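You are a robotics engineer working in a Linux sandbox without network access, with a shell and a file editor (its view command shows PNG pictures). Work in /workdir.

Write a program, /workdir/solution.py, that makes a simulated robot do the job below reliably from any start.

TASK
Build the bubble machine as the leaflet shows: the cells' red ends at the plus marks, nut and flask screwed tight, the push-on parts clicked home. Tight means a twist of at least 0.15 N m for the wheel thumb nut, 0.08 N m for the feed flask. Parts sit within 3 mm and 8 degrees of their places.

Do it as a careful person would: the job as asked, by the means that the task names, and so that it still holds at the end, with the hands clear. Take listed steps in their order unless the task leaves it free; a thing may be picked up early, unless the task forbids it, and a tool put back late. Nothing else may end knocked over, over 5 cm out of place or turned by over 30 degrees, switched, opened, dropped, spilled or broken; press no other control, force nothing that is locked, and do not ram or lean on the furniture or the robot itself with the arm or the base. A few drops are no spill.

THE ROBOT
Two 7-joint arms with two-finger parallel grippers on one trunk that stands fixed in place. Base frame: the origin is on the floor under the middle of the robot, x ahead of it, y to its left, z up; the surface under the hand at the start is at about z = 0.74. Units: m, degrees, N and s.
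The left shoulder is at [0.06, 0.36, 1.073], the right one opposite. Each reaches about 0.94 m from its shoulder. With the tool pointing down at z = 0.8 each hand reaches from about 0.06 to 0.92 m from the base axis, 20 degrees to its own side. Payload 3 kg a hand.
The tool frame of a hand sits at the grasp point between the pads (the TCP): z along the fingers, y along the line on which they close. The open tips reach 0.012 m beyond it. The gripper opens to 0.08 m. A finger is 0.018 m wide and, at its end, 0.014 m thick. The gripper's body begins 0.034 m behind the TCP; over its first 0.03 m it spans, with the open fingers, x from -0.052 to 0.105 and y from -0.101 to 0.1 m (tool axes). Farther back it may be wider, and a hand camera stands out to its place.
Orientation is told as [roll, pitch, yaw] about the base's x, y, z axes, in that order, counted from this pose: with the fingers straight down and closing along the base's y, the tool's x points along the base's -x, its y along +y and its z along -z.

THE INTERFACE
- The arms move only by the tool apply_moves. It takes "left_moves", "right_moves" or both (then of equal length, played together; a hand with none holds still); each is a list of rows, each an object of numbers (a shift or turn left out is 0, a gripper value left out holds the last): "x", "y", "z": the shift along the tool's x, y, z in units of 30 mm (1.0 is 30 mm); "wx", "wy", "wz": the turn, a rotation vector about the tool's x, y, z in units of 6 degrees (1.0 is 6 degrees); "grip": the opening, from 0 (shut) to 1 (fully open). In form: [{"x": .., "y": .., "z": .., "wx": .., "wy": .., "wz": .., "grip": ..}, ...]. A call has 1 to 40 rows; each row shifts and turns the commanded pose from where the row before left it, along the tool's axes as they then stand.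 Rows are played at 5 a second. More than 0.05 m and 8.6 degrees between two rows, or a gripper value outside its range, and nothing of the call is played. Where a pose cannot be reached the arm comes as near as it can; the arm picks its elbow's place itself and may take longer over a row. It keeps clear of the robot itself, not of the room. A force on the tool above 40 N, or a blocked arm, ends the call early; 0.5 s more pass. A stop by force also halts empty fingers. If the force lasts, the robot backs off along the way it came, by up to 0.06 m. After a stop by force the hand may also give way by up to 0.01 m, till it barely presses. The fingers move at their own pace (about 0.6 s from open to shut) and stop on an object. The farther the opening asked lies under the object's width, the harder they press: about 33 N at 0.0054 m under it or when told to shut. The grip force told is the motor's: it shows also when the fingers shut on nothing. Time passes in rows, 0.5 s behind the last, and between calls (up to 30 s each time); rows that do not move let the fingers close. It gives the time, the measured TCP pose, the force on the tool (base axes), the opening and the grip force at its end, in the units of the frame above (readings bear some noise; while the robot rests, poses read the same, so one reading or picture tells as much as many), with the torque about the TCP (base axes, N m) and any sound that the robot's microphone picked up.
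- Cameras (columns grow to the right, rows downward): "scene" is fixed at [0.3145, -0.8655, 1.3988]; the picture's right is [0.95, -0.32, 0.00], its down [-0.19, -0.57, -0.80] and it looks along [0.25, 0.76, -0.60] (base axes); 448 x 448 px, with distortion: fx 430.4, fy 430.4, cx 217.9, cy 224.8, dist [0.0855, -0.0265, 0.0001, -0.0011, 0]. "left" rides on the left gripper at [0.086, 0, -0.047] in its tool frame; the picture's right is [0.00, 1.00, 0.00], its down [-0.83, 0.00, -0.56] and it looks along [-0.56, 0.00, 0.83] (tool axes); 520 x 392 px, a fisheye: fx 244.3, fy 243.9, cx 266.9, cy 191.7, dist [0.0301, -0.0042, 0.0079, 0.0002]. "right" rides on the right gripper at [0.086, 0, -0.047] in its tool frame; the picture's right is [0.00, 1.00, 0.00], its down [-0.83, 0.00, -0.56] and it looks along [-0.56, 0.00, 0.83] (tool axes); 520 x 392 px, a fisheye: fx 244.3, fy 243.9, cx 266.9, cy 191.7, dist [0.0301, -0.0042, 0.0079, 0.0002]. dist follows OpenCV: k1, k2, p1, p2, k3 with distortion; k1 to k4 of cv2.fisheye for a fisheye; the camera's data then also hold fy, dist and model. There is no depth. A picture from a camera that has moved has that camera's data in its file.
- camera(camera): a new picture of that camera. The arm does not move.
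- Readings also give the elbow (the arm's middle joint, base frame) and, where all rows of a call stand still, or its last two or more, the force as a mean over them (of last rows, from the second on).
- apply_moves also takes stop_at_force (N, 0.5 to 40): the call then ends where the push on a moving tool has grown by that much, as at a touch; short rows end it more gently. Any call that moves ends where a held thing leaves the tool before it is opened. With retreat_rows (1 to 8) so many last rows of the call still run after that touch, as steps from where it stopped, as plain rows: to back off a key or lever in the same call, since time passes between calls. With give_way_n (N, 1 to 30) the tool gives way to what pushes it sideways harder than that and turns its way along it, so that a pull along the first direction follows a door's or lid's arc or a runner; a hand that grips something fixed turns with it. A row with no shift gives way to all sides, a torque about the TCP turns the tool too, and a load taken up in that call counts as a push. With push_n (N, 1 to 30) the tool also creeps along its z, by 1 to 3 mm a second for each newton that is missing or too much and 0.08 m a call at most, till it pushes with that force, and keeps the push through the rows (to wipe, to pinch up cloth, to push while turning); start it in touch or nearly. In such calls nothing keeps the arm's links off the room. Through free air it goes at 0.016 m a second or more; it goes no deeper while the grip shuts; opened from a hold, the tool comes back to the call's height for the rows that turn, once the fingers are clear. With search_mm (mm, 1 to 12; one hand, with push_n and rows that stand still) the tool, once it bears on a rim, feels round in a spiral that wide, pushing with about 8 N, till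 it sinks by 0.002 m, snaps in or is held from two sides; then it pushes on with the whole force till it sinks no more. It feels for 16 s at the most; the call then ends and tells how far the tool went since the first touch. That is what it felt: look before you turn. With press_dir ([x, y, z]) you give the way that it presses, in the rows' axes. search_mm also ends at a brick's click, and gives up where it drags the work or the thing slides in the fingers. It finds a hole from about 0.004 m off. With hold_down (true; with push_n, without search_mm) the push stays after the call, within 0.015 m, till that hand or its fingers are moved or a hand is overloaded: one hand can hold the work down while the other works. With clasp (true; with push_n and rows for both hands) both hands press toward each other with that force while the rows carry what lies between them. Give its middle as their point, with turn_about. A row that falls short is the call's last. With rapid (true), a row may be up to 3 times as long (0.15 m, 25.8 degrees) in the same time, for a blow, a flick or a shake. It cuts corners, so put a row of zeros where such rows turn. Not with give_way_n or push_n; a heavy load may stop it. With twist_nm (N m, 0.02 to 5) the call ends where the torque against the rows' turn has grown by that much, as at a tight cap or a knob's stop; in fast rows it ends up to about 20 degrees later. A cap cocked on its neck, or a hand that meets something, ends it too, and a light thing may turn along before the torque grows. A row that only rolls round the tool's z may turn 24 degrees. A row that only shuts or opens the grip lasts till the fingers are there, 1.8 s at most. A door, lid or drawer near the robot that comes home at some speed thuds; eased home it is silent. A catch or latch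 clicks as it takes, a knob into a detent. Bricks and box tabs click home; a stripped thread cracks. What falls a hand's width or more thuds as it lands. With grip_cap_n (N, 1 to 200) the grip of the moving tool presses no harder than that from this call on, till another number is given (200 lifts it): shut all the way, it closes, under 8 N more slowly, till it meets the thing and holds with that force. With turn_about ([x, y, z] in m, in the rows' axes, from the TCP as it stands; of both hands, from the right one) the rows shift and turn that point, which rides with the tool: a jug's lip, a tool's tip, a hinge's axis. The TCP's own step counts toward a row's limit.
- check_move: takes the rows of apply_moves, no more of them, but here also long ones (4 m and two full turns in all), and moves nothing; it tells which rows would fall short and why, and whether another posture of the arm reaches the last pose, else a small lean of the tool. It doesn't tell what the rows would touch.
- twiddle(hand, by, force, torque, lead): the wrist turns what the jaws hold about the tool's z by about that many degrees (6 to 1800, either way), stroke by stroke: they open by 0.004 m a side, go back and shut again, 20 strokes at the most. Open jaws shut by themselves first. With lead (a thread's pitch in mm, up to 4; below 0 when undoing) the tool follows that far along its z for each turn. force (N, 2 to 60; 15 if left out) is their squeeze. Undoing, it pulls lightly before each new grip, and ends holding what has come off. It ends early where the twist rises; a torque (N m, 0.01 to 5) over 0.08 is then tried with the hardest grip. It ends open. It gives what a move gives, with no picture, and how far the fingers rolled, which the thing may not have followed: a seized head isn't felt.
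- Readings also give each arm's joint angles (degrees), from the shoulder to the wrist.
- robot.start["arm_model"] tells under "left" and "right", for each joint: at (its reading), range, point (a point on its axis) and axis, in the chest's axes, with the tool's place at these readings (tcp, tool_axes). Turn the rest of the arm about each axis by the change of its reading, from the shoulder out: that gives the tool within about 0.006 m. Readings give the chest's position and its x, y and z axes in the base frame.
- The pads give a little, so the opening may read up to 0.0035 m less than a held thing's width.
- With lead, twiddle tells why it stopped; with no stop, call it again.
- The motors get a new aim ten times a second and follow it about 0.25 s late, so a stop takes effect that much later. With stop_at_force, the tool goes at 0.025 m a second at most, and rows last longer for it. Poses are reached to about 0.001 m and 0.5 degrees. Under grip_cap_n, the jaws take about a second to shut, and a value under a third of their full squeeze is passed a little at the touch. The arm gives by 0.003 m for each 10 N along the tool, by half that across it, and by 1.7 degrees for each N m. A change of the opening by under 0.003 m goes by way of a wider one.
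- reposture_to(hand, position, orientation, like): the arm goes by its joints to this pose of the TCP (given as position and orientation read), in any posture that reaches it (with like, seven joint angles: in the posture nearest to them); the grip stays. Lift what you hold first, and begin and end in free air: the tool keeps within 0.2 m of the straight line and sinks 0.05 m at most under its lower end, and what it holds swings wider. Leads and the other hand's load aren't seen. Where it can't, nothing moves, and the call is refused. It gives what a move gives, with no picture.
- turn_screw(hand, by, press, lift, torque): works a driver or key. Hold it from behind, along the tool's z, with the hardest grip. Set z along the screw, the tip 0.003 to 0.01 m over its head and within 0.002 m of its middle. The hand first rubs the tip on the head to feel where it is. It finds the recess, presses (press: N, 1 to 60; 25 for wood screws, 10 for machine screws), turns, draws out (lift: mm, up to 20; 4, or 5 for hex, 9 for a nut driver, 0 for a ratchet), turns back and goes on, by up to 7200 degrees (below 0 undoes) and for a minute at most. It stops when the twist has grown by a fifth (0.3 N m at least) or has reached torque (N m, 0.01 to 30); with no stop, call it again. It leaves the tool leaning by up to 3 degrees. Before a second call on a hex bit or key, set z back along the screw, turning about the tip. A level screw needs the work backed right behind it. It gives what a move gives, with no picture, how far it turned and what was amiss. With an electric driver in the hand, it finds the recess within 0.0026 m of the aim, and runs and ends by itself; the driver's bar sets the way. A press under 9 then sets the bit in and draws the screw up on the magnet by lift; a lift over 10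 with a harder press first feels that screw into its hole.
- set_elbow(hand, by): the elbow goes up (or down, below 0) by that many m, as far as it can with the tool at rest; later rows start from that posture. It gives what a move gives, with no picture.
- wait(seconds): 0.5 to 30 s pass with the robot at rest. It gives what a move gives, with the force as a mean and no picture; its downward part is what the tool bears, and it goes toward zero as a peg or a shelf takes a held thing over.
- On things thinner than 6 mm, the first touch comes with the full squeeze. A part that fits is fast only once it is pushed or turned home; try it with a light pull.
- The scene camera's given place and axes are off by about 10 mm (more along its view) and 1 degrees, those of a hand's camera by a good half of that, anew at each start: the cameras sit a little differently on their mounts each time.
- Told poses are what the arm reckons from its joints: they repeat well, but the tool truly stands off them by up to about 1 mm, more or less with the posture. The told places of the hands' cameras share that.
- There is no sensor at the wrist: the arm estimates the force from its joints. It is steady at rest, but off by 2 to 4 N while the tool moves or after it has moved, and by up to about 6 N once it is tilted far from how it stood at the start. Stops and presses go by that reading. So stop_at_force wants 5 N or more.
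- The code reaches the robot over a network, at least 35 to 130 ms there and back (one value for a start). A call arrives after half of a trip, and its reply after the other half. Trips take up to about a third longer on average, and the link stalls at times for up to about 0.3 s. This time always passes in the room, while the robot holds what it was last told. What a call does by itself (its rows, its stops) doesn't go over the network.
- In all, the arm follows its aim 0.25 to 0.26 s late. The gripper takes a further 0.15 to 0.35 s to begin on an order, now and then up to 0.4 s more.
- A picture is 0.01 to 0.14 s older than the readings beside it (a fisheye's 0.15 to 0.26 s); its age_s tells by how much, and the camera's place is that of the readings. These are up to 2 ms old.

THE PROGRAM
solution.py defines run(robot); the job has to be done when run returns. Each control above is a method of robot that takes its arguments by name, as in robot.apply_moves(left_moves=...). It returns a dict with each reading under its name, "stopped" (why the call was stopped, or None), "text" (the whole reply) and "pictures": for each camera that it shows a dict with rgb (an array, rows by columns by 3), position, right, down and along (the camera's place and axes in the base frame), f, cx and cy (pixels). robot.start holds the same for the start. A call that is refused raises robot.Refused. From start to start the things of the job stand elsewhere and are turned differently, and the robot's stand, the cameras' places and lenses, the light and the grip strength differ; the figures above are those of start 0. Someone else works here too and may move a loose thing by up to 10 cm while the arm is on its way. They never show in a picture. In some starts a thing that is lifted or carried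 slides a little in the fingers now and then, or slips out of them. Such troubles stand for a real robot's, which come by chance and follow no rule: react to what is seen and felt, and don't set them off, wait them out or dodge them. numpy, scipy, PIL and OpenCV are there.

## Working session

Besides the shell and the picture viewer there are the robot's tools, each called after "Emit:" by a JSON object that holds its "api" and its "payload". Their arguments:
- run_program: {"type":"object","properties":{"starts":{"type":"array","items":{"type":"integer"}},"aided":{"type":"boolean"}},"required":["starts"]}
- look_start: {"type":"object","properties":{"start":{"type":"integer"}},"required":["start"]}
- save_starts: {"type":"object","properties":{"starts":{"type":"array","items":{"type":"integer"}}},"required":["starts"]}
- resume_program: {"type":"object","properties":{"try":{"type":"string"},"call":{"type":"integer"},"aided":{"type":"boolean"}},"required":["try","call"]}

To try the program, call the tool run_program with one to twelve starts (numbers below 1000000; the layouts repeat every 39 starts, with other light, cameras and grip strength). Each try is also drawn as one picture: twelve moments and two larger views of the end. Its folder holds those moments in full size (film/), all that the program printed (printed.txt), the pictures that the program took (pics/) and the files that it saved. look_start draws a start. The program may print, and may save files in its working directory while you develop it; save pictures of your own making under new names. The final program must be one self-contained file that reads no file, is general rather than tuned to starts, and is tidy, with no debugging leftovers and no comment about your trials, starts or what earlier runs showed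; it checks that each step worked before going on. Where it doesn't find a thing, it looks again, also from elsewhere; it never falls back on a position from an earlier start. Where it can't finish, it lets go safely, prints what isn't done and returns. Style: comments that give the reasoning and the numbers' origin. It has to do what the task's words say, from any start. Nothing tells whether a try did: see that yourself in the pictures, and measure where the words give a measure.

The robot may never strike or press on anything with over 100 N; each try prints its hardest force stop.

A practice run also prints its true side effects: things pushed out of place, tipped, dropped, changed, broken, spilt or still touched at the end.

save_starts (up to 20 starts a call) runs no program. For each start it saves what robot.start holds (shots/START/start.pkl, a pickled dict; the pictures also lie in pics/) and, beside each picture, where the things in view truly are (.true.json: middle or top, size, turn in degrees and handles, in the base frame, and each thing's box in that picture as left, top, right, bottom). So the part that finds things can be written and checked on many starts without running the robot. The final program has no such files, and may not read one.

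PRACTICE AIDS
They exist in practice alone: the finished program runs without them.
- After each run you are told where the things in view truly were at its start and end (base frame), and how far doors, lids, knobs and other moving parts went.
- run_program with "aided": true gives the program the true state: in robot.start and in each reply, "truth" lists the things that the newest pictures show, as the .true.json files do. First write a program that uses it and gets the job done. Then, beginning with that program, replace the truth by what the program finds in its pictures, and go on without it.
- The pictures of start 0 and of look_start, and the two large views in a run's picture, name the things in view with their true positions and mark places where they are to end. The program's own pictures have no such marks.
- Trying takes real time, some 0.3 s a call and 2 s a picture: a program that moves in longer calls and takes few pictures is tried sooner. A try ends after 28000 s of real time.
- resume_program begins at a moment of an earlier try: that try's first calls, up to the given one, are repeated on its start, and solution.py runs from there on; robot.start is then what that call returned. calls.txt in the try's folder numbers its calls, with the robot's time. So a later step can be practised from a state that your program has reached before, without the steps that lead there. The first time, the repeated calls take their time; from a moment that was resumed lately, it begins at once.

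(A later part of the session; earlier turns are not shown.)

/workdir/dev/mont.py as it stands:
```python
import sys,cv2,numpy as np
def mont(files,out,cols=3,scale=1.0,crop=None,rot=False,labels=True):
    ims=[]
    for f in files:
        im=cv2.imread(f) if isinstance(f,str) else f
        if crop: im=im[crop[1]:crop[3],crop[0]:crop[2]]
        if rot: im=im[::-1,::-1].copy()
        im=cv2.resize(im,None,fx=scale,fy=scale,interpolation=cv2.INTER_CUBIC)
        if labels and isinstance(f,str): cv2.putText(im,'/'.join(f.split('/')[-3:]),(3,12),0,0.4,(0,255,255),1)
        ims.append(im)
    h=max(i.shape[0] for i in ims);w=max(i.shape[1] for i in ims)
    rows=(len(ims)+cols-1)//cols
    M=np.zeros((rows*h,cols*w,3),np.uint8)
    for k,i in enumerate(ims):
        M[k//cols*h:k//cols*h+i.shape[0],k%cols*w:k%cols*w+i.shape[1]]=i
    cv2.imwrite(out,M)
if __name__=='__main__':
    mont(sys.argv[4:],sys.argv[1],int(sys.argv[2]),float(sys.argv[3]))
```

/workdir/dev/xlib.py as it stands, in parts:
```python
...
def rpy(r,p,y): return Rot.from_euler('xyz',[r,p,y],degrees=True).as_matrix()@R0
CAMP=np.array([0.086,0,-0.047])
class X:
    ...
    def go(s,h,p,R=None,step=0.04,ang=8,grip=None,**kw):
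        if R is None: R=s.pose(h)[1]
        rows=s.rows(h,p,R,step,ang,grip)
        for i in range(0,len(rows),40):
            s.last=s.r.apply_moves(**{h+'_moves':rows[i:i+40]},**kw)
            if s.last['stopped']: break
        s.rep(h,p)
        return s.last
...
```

View /workdir/v/a.png

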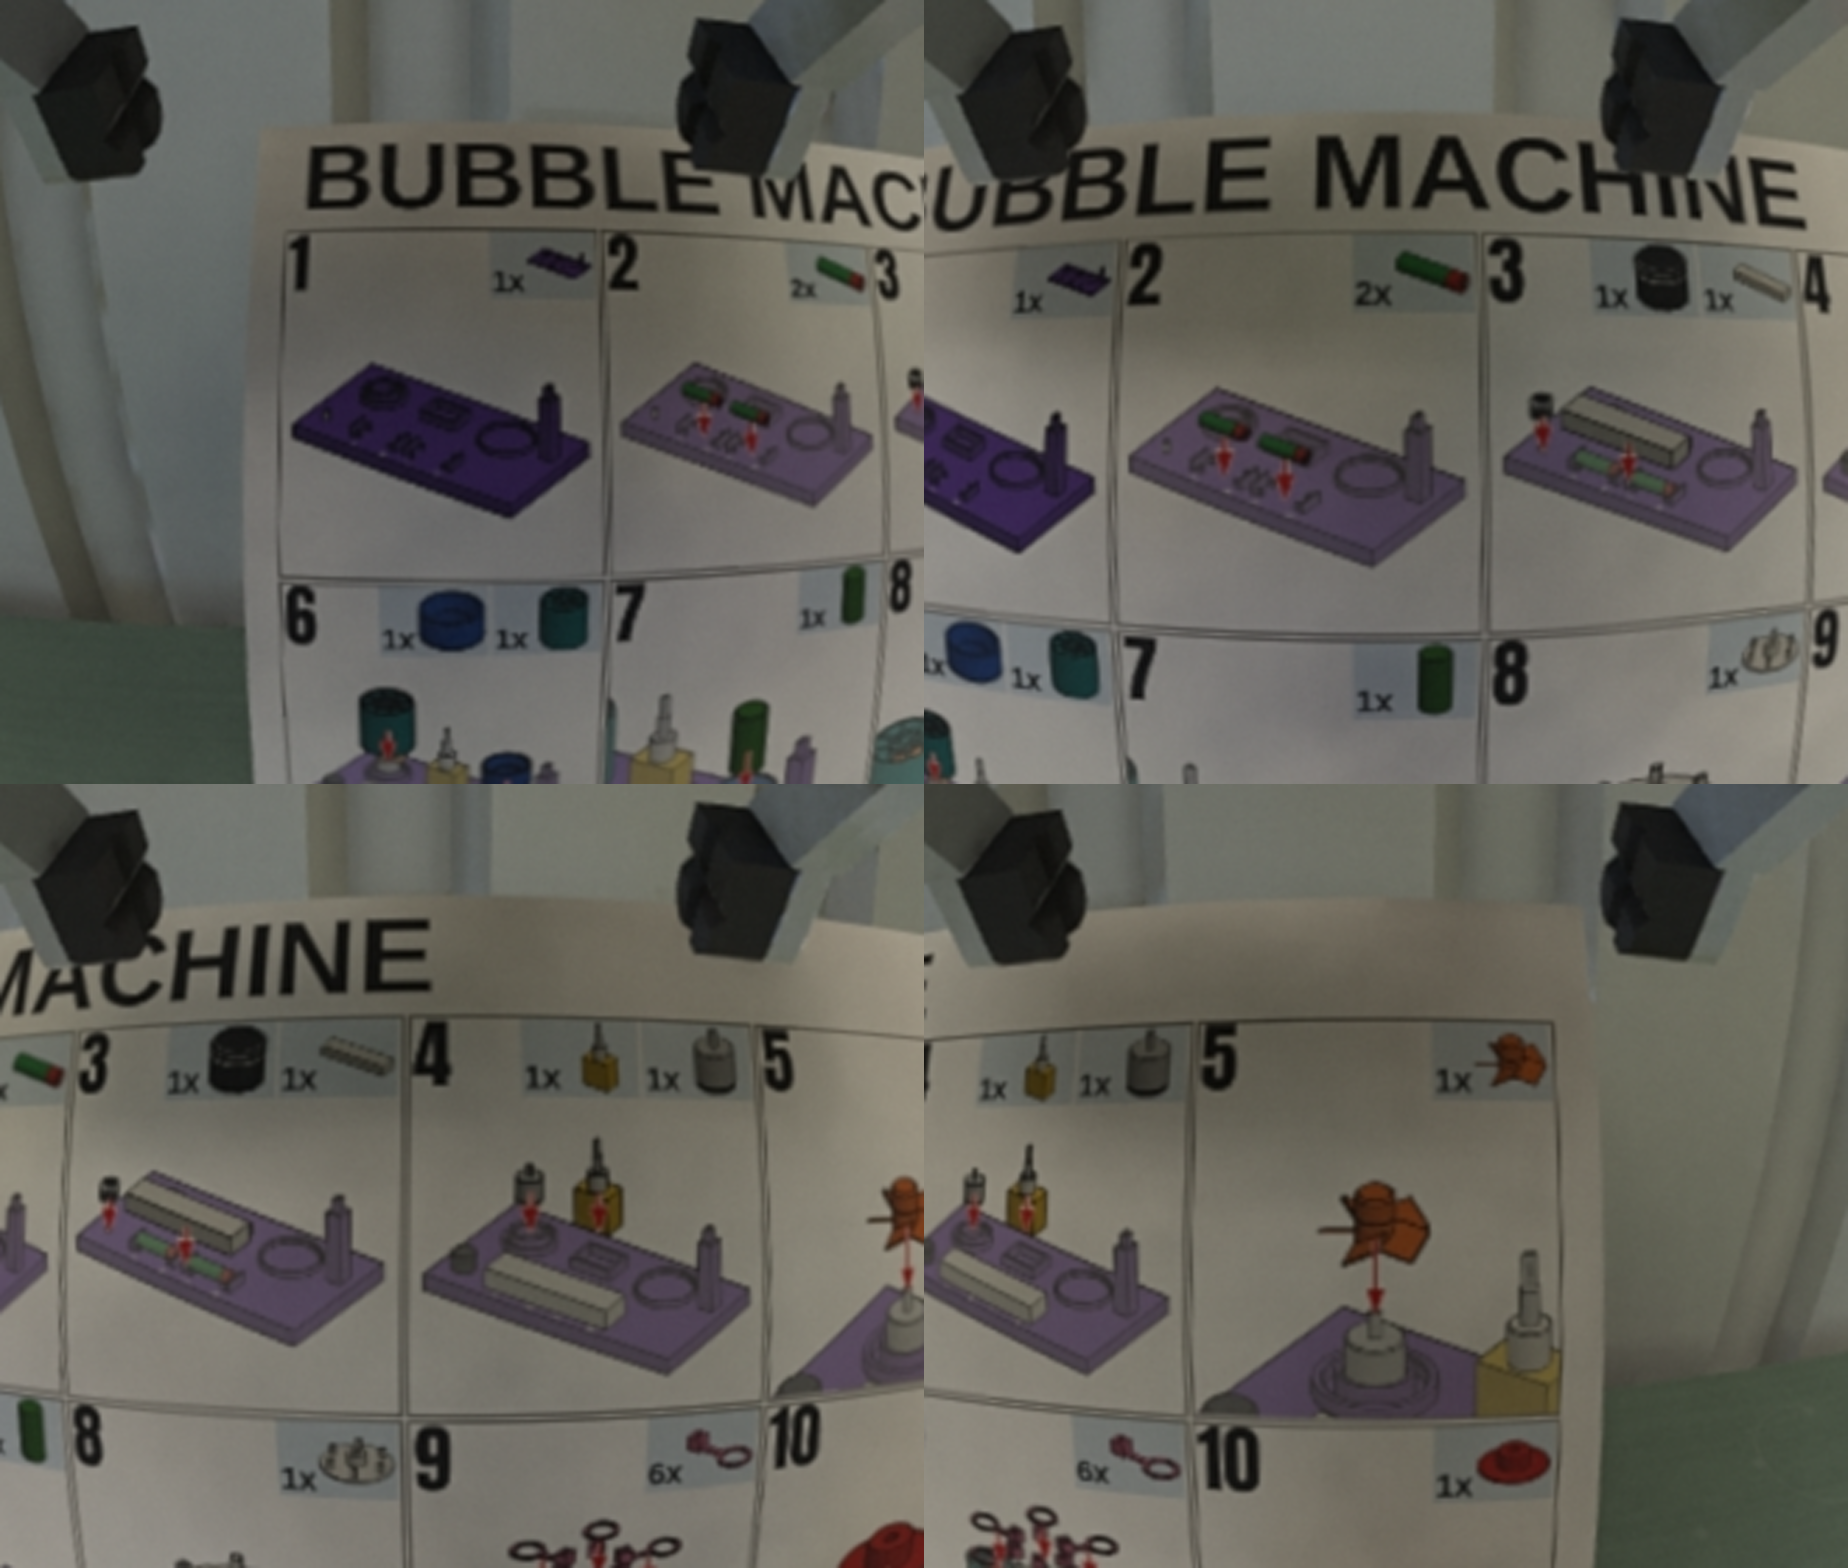

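View /workdir/v/b.png

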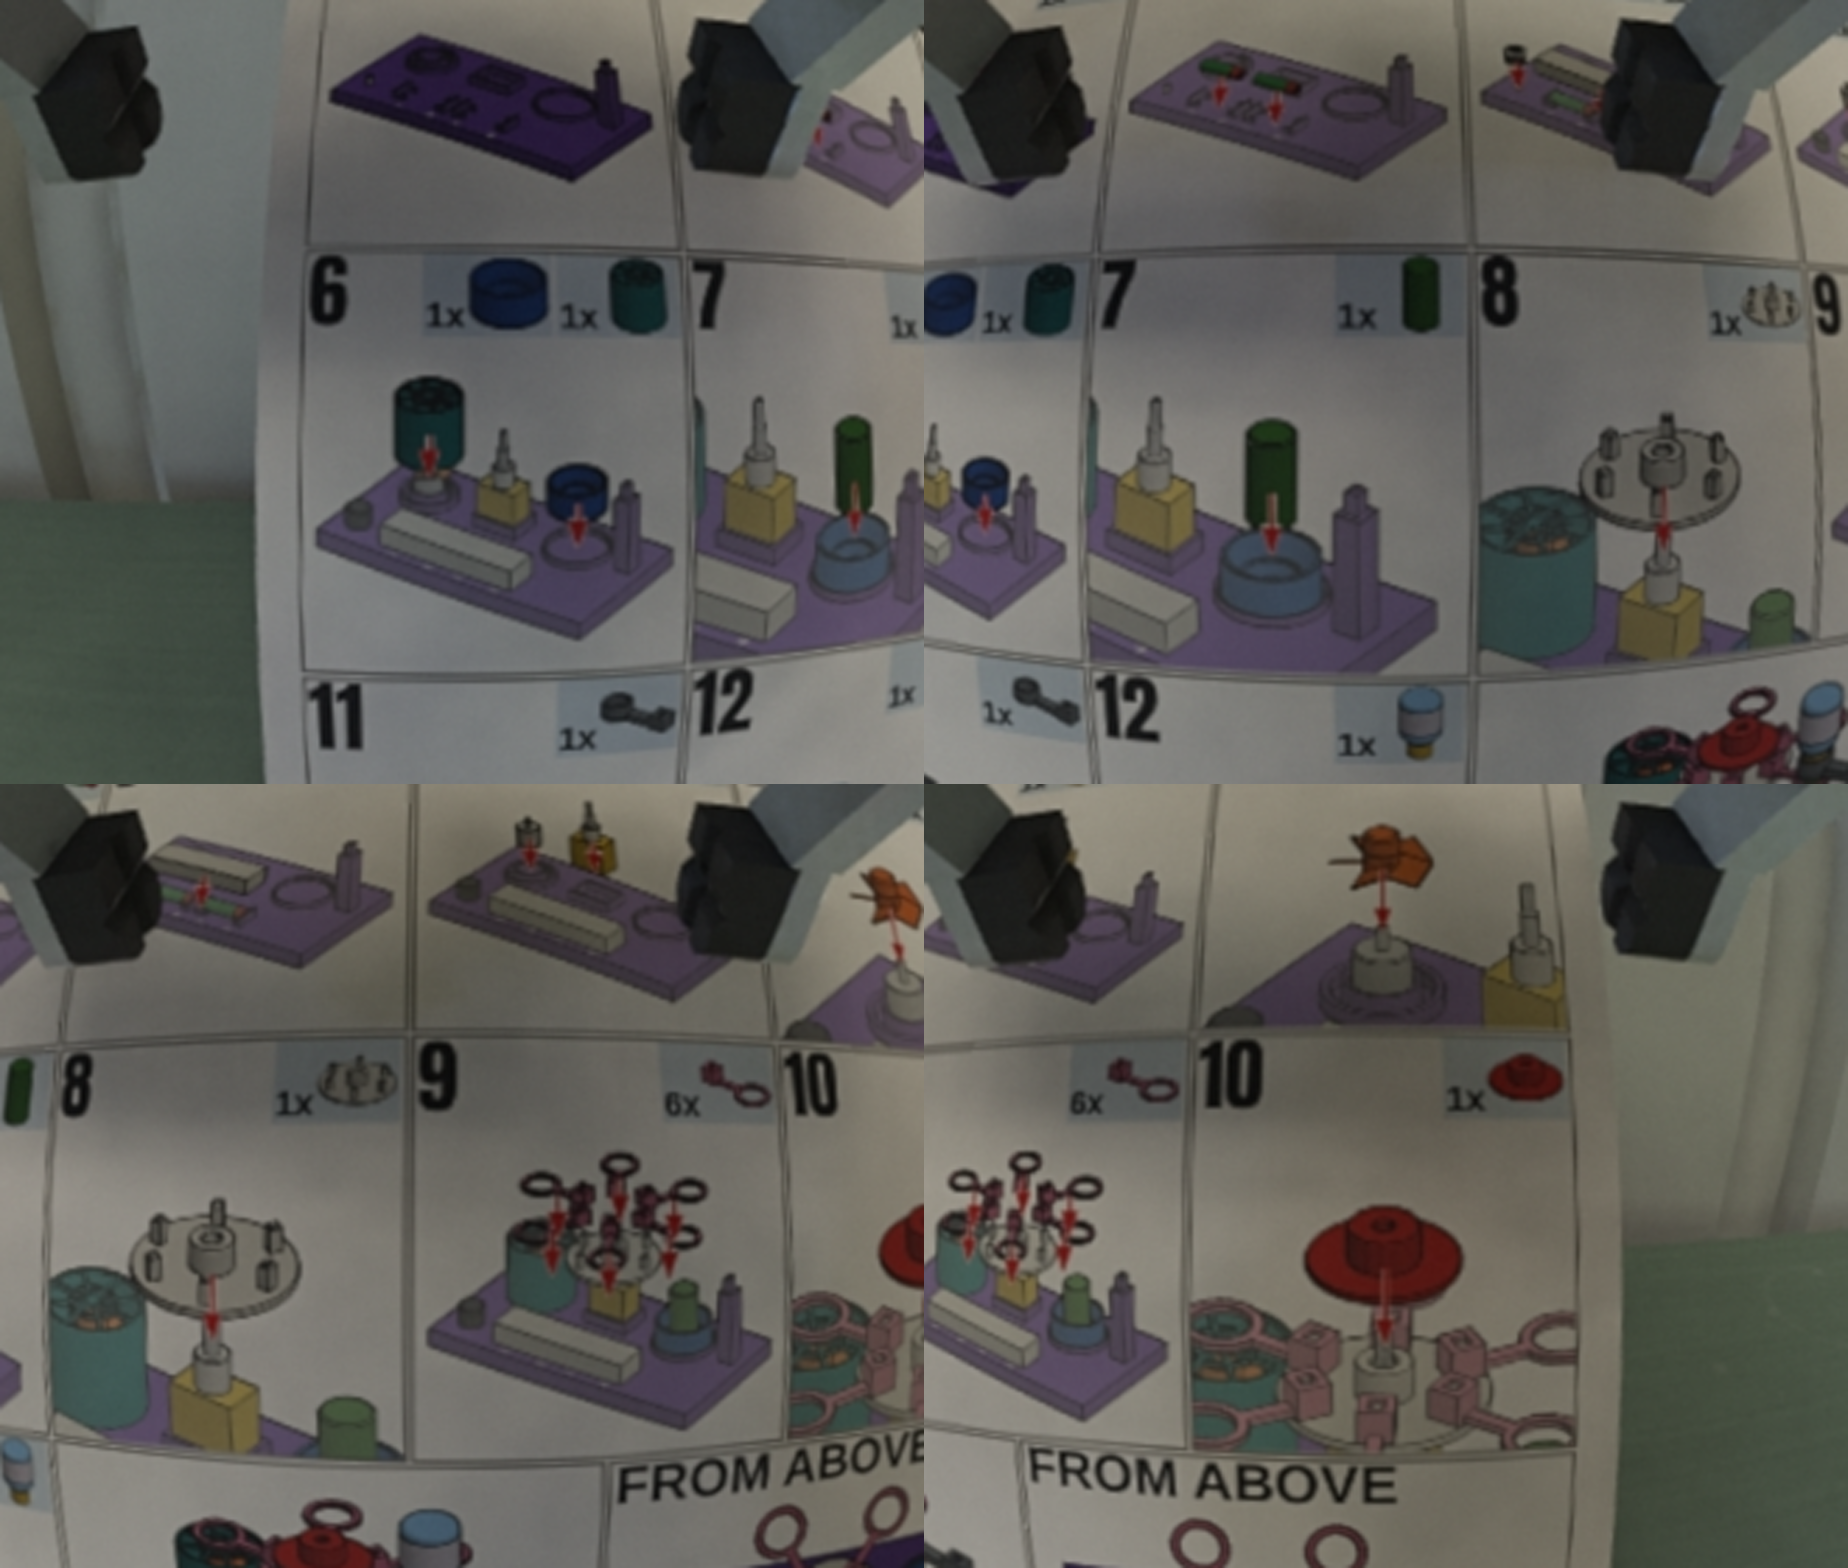

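View /workdir/v/c.png

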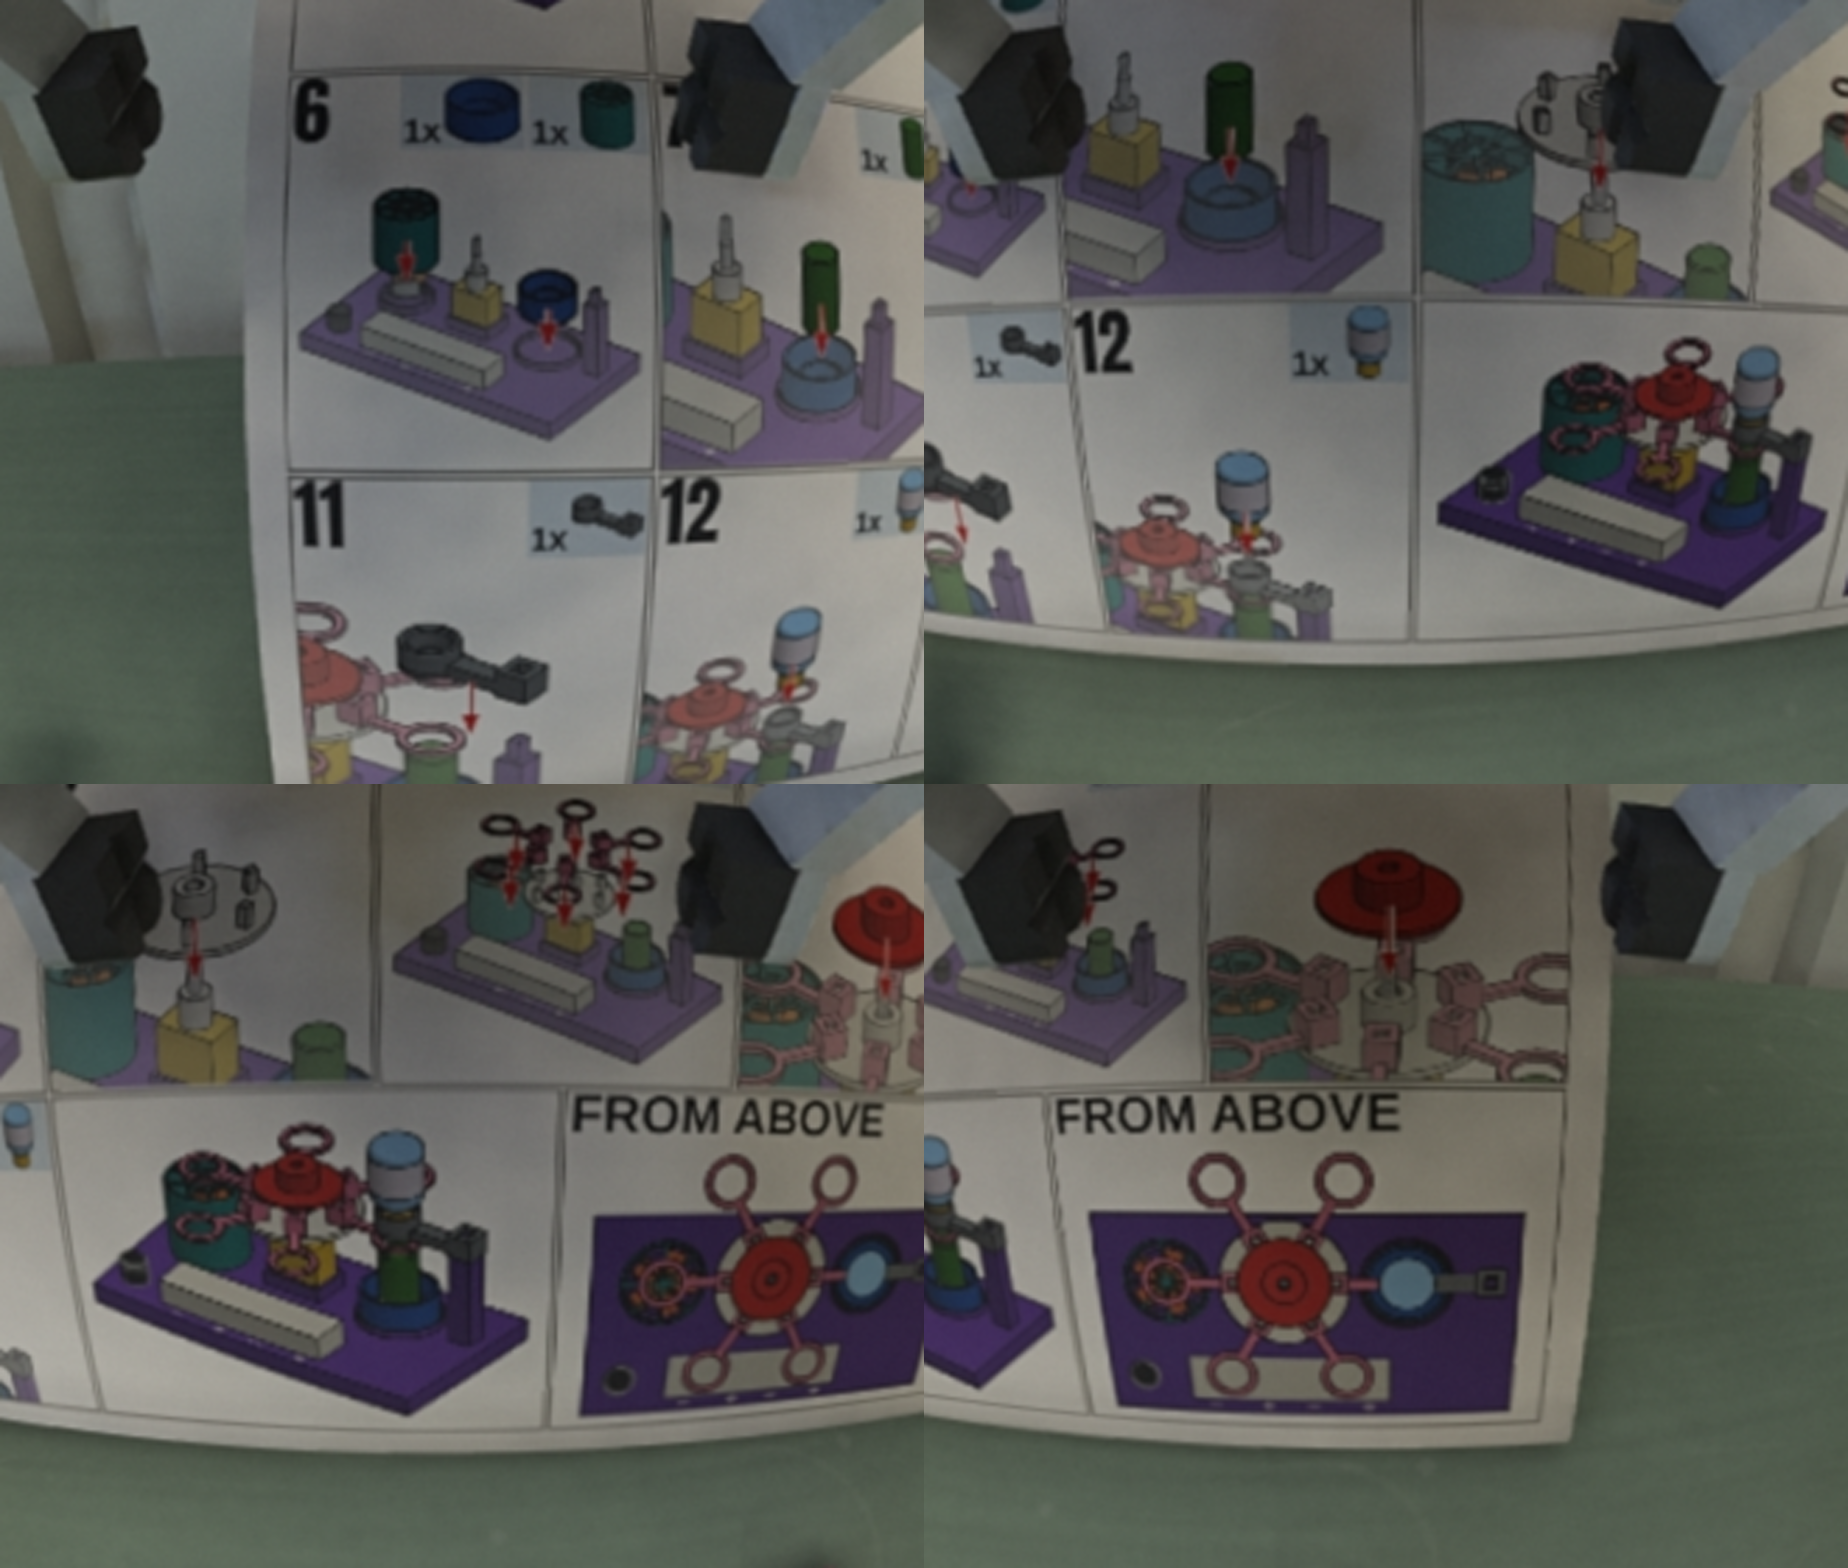

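```bash
cd /workdir; cat dev/xlib.py > solution.py; cat >> solution.py <<'E'
AX=np.array([-0.5635,0,0.826])
def view(x,h,P,d,pitch,yaw,tag,roll=0):
    R=Rot.from_euler('z',yaw,degrees=True).as_matrix()@rpy(roll,pitch,0)
    cp=np.array(P)-d*(R@AX);p=cp-R@CAMP
    x.go(h,p,R)
    x.r.wait(seconds=0.5)
    r=x.r.camera(camera=h);print('PIC',tag,r['pictures'][h]['position'])
def run(robot):
    x=X(robot)
    x.go('left',[0.5,0.45,1.05],rpy(0,0,0))
    B=[0.575,-0.117,0.76]
    for d,pitch,yaw in ((0.25,0,0),(0.22,34,0),(0.22,15,60),(0.24,0,120),(0.22,15,170),(0.22,15,60),(0.22,15,-55)): view(x,'right',B,d,pitch,yaw,'base')
    for P in ([0.535,-0.14,0.76],[0.535,-0.06,0.76],[0.59,-0.03,0.76],[0.59,-0.11,0.76]):
        view(x,'right',P,0.16,30,0,'basec')
    view(x,'right',[0.61,-0.23,0.84],0.13,34,0,'post')
    view(x,'right',[0.61,-0.23,0.82],0.15,-10,0,'post')
    for tag,P in (('hub',[0.652,-0.313,0.755]),('nut',[0.677,-0.44,0.755]),('wand',[0.51,-0.389,0.747]),('knob',[0.566,-0.311,0.755]),('arm',[0.745,-0.161,0.75])):
        x.go('right',[P[0]-0.03,P[1],0.89],rpy(0,15,0))
        view(x,'right',P,0.13 if tag!='arm' else .15,34,0,tag)
        view(x,'right',P,0.15 if tag!='arm' else .17,-10,0,tag)
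    x.go('right',[0.7,-0.2,1.0],rpy(0,0,0))
    x.go('right',[0.5,-0.45,1.05],rpy(0,0,0))
    B=[0.575,-0.05,0.76]
    for d,pitch,yaw in ((0.27,0,0),(0.24,34,0),(0.24,15,50),(0.24,15,-40),(0.26,0,-50)): view(x,'left',B,d,pitch,yaw,'base')
    for tag,P in (('rack',[0.445,0.14,0.75]),('fan',[0.5,0.255,0.755]),('gear',[0.537,0.185,0.81]),('dish',[0.642,0.246,0.76]),('duct',[0.65,0.14,0.79]),('motor',[0.788,0.166,0.77]),('stand',[0.72,0.0,0.76])):
        x.go('left',[P[0]-0.03,P[1],0.92],rpy(0,15,0))
        view(x,'left',P,0.15,34,0,tag)
        view(x,'left',P,0.18,-10,0,tag)
    x.go('left',[0.6,0.2,0.95],rpy(0,0,0))
    view(x,'left',[0.825,0.0,0.78],0.22,-20,0,'flask')
    x.go('left',[0.6,0.2,0.95],rpy(0,0,0))
E
```

```text
(no output)
```

Emit:
{"api": "run_program", "payload": {"starts": [0]}}

```text
start 0: the program ran to its end; ended at 159 s after 146 calls; force stops 0; side effects: none; picture: runs/004_start0/film.png
truly, at the start (base frame, m): machine base middle [0.575, -0.117, 0.792], turned -85.0 degrees; battery cell middle [0.436, 0.187, 0.747], turned 26.0 degrees; battery cell middle [0.553, 0.108, 0.747], turned -161.0 degrees; wheel gearbox middle [0.537, 0.185, 0.785], turned -177.0 degrees; drip dish middle [0.642, 0.246, 0.753], turned -91.0 degrees; foam wick middle [0.821, 0.065, 0.766], turned -65.0 degrees; bubble wand middle [0.422, -0.35, 0.747], turned -68.0 degrees; bubble wand middle [0.475, -0.473, 0.747], turned -172.0 degrees; bubble wand middle [0.749, -0.34, 0.747], turned 137.0 degrees; bubble wand middle [0.443, -0.246, 0.747], turned -57.0 degrees; bubble wand middle [0.587, -0.423, 0.747], turned -108.0 degrees; bubble wand middle [0.51, -0.389, 0.747], turned 126.0 degrees; wheel hub middle [0.652, -0.313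, 0.749], turned -92.0 degrees; battery cover middle [0.43, -0.089, 0.75], turned 109.0 degrees; speed knob middle [0.566, -0.311, 0.749], turned -50.0 degrees; fan motor middle [0.788, 0.166, 0.759], turned -120.0 degrees
truly, at the end (base frame, m): machine base middle [0.577, -0.119, 0.792], turned -84.0 degrees; battery cell middle [0.436, 0.187, 0.747], turned 26.0 degrees; battery cell middle [0.553, 0.108, 0.747], turned -161.0 degrees; wheel gearbox middle [0.537, 0.185, 0.785], turned -177.0 degrees; drip dish middle [0.642, 0.246, 0.753], turned -91.0 degrees; foam wick middle [0.821, 0.065, 0.766], turned -65.0 degrees; bubble wand middle [0.422, -0.35, 0.747], turned -68.0 degrees; bubble wand middle [0.475, -0.473, 0.747], turned -172.0 degrees; bubble wand middle [0.749, -0.34, 0.747], turned 137.0 degrees; bubble wand middle [0.443, -0.246, 0.747], turned -57.0 degrees; bubble wand middle [0.587, -0.423, 0.747], turned -108.0 degrees; bubble wand middle [0.51, -0.389, 0.747], turned 126.0 degrees; wheel hub middle [0.652, -0.313, 0.749], turned -92.0 degrees; battery cover middle [0.43, -0.089, 0.75], turned 109.0 degrees; speed knob middle [0.566, -0.311, 0.749], turned -50.0 degrees; fan motor middle [0.788, 0.166, 0.759], turned -120.0 degrees
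34 0.2549 0.8833]
t=118.1 left [0.5074, 0.185, 0.9189] [0.2, 15.4, -0.2] err [ 0.4  0.  -1.1] F [0.1, 1.4, 0.2] w 0.0799 0.1 None []
t=119.6 left [0.5819, 0.1856, 0.8728] [0.1, 34.1, 0.3] err [ 0.7  0.6 -0.1] F [0.5, -0.7, -2.3] w 0.0799 0.0 None []
PIC gear [0.5365 0.1847 0.9593]
t=122.7 left [0.5029, 0.1852, 0.9078] [-0.1, -10.4, 0.2] err [-1.2  0.2  0.3] F [0.7, 0.5, 0.7] w 0.0799 0.0 None []
PIC gear [0.4094 0.1843 0.938 ]
t=125.3 left [0.6131, 0.245, 0.9198] [-0.1, 15.3, -0.4] err [ 1.1 -1.  -0.2] F [0.6, -0.4, 0.9] w 0.0799 0.0 None []
t=126.8 left [0.686, 0.2465, 0.8224] [-0.2, 33.9, 0.0] err [-0.2  0.5 -0.5] F [1.0, 1.5, -1.0] w 0.0799 0.1 None []
PIC dish [0.6399 0.2466 0.9093]
t=129.8 left [0.6095, 0.2459, 0.858] [0.3, -10.1, 0.2] err [ 0.4 -0.1  0.5] F [1.0, 1.9, 0.8] w 0.0799 0.1 None []
PIC dish [0.5157 0.2446 0.8889]
t=132.4 left [0.6192, 0.1394, 0.9195] [0.1, 15.3, -0.3] err [-0.8 -0.6 -0.5] F [1.9, 1.4, 0.3] w 0.0799 0.0 None []
t=133.8 left [0.6953, 0.1402, 0.854] [-0.4, 33.7, 0.0] err [1.1 0.2 1.1] F [1.8, 1.4, 0.7] w 0.0799 0.1 None []
PIC duct [0.649  0.1398 0.9395]
t=136.8 left [0.6172, 0.141, 0.8865] [0.3, -9.9, 0.2] err [ 0.1  1.  -1. ] F [0.6, 1.7, 0.0] w 0.0799 0.0 None []
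PIC duct [0.5235 0.1397 0.9182]
t=139.5 left [0.758, 0.1643, 0.9208] [0.0, 15.0, -0.3] err [ 0.  -1.7  0.8] F [1.5, -1.1, 0.9] w 0.0799 0.1 None []
t=140.7 left [0.7711, 0.1647, 0.9039] [-0.2, 18.5, -0.3] err [-61.1  -1.3  71. ] F [0.7, 0.5, -0.6] w 0.0799 0.1 None []
PIC motor [0.7034 0.1647 0.9755]
t=143.5 left [0.7558, 0.1669, 0.8674] [0.2, -9.9, 0.2] err [ 0.7  0.9 -0.1] F [2.5, 0.7, 0.5] w 0.0799 0.0 None []
PIC motor [0.6617 0.1655 0.8981]
t=146.5 left [0.6881, -0.0002, 0.921] [0.0, 14.6, -0.1] err [-1.9 -0.2  1. ] F [0.6, -0.2, -0.6] w 0.0799 0.1 None []
t=147.8 left [0.7066, 0.0004, 0.8963] [-0.3, 19.4, -0.3] err [-57.6   0.4  73.4] F [1.3, -0.5, -0.9] w 0.0799 0.1 None []
PIC stand [6.400e-01 6.000e-04 9.683e-01]
t=150.6 left [0.6869, 0.0008, 0.857] [0.0, -9.6, 0.3] err [-0.2  0.8 -0.5] F [0.3, 1.3, 1.0] w 0.0799 0.0 None []
PIC stand [ 5.932e-01 -8.000e-04  8.887e-01]
t=153.6 left [0.6008, 0.1992, 0.9501] [0.0, -0.2, -0.5] err [ 0.8 -0.8  0.1] F [1.2, -0.1, 0.9] w 0.0799 0.1 None []
t=155.6 left [0.744, 0.0008, 0.8937] [0.2, -19.9, 0.3] err [0.8 0.8 0.1] F [1.7, 1.6, 0.5] w 0.0799 0.1 None []
PIC flask [ 6.454e-01 -3.000e-04  9.071e-01]
t=158.8 left [0.6004, 0.2007, 0.9492] [-0.3, -0.2, -0.1] err [ 0.4  0.7 -0.8] F [1.1, 1.1, -0.2] w 0.0799 0.0 None []
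```

```bash
cd /workdir; grep -B1 PIC runs/004_start0/printed.txt | cut -c1-150 | head -44; cd dev; python3 - <<'E'
from cam import *
import glob
fs=sorted(glob.glob('../runs/004_start0/pics/*right.png'))[1:]
from mont import mont
print(fs)
def br(f,g=1.3): return cv2.convertScaleAbs(cv2.imread(f)[::-1,::-1],alpha=g)
mont([br(f)[80:320,110:400] for f in fs[7:13]],'../v/a.png',3,2.3)
mont([br(f)[140:260,190:320] for f in fs[13:]],'../v/b.png',4,3.8)
fs=sorted(glob.glob('../runs/004_start0/pics/*left.png'))[1:]
print(fs)
mont([br(f,1.6)[125:275,185:325] for f in fs[5:]],'../v/c.png',5,2.8)
E
```

```text
t=3.8 right [0.5197, -0.1163, 0.919] [-0.1, 0.0, -0.1] err [-0.4  0.7 -0.5] F [0.0, -1.5, -0.5] w 0.0799 0.0 None []
PIC base [ 0.4345 -0.1166  0.9672]
t=6.6 right [0.6189, -0.1179, 0.8946] [0.5, 33.9, 0.4] err [ 0.  -0.9  1.7] F [-0.5, -1.2, 0.1] w 0.0799 0.0 None []
PIC base [ 0.5753 -0.118   0.9817]
t=10.0 right [0.5744, -0.1174, 0.8994] [-0.4, 15.3, 60.0] err [ 0.3  1.2 -0.6] F [-1.4, -1.6, -0.9] w 0.0799 0.0 None []
PIC base [ 0.5393 -0.1783  0.9681]
t=13.5 right [0.6002, -0.1604, 0.9105] [-0.2, -0.1, 119.9] err [ 0.6 -0.8 -0.7] F [0.2, -2.2, -1.4] w 0.0799 0.0 None []
PIC base [ 0.6436 -0.2349  0.9585]
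t=16.7 right [0.5762, -0.1168, 0.9001] [0.2, 14.6, 170.1] err [-0.6  0.5  0.1] F [-0.2, -2.2, -0.6] w 0.0799 0.1 None []
PIC base [ 0.6471 -0.1295  0.9679]
t=21.3 right [0.5743, -0.119, 0.8999] [-0.2, 14.9, 59.7] err [ 0.2 -0.4 -0.1] F [0.4, -0.3, 0.8] w 0.0799 0.0 None []
PIC base [ 0.539  -0.1803  0.9686]
t=26.1 right [0.5738, -0.1156, 0.9007] [-0.2, 14.9, -54.9] err [-0.2 -0.1  0.7] F [-0.4, -0.5, -1.0] w 0.0799 0.0 None []
PIC base [ 0.5337 -0.0579  0.9687]
t=29.5 right [0.5741, -0.1403, 0.8357] [0.3, 30.0, 0.3] err [ 0.1 -0.3 -0.1] F [1.0, -1.7, 0.7] w 0.0799 0.1 None []
PIC basec [ 0.5242 -0.1405  0.92  ]
t=31.9 right [0.5747, -0.0598, 0.8357] [0.1, 30.1, 0.0] err [ 0.7  0.2 -0.1] F [-0.4, -1.8, 0.0] w 0.0799 0.0 None []
PIC basec [ 0.5245 -0.0596  0.9199]
t=34.1 right [0.628, -0.0299, 0.8357] [-0.3, 30.1, -0.2] err [-1.   0.1 -0.1] F [-1.8, -1.3, -1.1] w 0.0799 0.0 None []
PIC basec [ 0.5783 -0.0295  0.9203]
t=36.4 right [0.6287, -0.1095, 0.8359] [-0.1, 30.0, -0.2] err [-0.3  0.5  0.1] F [-0.6, -0.1, -0.3] w 0.0799 0.0 None []
PIC basec [ 0.5788 -0.1105  0.9202]
t=39.0 right [0.6552, -0.2301, 0.8832] [0.2, 34.0, 0.1] err [ 0.9 -0.1  0.3] F [-0.5, -0.8, -0.8] w 0.0799 0.1 None []
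PIC post [ 0.6114 -0.2302  0.9705]
t=42.0 right [0.5981, -0.2301, 0.8949] [0.0, -10.2, -0.1] err [ 0.  -0.1 -1.1] F [0.1, -1.1, -0.1] w 0.0799 0.0 None []
PIC post [ 0.506  -0.2304  0.9272]
--
t=46.2 right [0.6967, -0.3133, 0.7971] [0.1, 34.1, -0.1] err [ 0.4 -0.3 -0.8] F [-1.0, -0.8, -0.1] w 0.0799 0.1 None []
PIC hub [ 0.6524 -0.3134  0.8851]
t=49.2 right [0.6399, -0.313, 0.831] [0.0, -10.2, -0.1] err [-0.2  0.   0. ] F [0.8, -2.7, 0.0] w 0.0799 0.1 None []
PIC hub [ 0.5481 -0.3131  0.8636]
--
t=54.0 right [0.7211, -0.44, 0.7972] [-0.4, 34.2, -0.3] err [-0.2  0.  -0.7] F [-0.9, -1.6, -0.1] w 0.0799 0.0 None []
PIC nut [ 0.6777 -0.44    0.8855]
t=57.1 right [0.6656, -0.4402, 0.8317] [0.3, -9.9, -0.1] err [ 0.5 -0.2  0.7] F [0.9, -0.8, -0.4] w 0.0799 0.2 None []
PIC nut [ 0.5738 -0.4402  0.8642]
--
t=61.9 right [0.5535, -0.3886, 0.7895] [-0.1, 34.4, 0.1] err [-0.8  0.4 -0.4] F [-0.6, -1.3, -0.5] w 0.0799 0.1 None []
PIC wand [ 0.5101 -0.3889  0.8777]
t=64.9 right [0.4982, -0.3897, 0.8234] [0.2, -10.2, 0.1] err [ 0.1 -0.7  0.4] F [1.2, -1.5, -0.6] w 0.0799 0.0 None []
PIC wand [ 0.4064 -0.3898  0.8551]
--
t=68.8 right [0.6107, -0.3103, 0.797] [0.1, 34.0, 0.0] err [ 0.4  0.7 -0.9] F [-0.2, -0.5, 1.8] w 0.0799 0.0 None []
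PIC knob [ 0.5664 -0.3109  0.8846]
['../runs/004_start0/pics/004_right.png', '../runs/004_start0/pics/008_right.png', '../runs/004_start0/pics/011_right.png', '../runs/004_start0/pics/015_right.png', '../runs/004_start0/pics/018_right.png', '../runs/004_start0/pics/022_right.png', '../runs/004_start0/pics/026_right.png', '../runs/004_start0/pics/029_right.png', '../runs/004_start0/pics/033_right.png', '../runs/004_start0/pics/036_right.png', '../runs/004_start0/pics/039_right.png', '../runs/004_start0/pics/043_right.png', '../runs/004_start0/pics/046_right.png', '../runs/004_start0/pics/051_right.png', '../runs/004_start0/pics/055_right.png', '../runs/004_start0/pics/059_right.png', '../runs/004_start0/pics/063_right.png', '../runs/004_start0/pics/068_right.png', '../runs/004_start0/pics/071_right.png', '../runs/004_start0/pics/076_right.png', '../runs/004_start0/pics/079_right.png', '../runs/004_start0/pics/084_right.png', '../runs/004_start0/pics/088_right.png']
['../runs/004_start0/pics/094_left.png', '../runs/004_start0/pics/097_left.png', '../runs/004_start0/pics/101_left.png', '../runs/004_start0/pics/105_left.png', '../runs/004_start0/pics/108_left.png', '../runs/004_start0/pics/113_left.png', '../runs/004_start0/pics/116_left.png', '../runs/004_start0/pics/121_left.png', '../runs/004_start0/pics/124_left.png', '../runs/004_start0/pics/129_left.png', '../runs/004_start0/pics/132_left.png', '../runs/004_start0/pics/137_left.png', '../runs/004_start0/pics/140_left.png', '../runs/004_start0/pics/145_left.png', '../runs/004_start0/pics/148_left.png', '../runs/004_start0/pics/153_left.png', '../runs/004_start0/pics/156_left.png', '../runs/004_start0/pics/161_left.png', '../runs/004_start0/pics/164_left.png', '../runs/004_start0/pics/169_left.png']
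```

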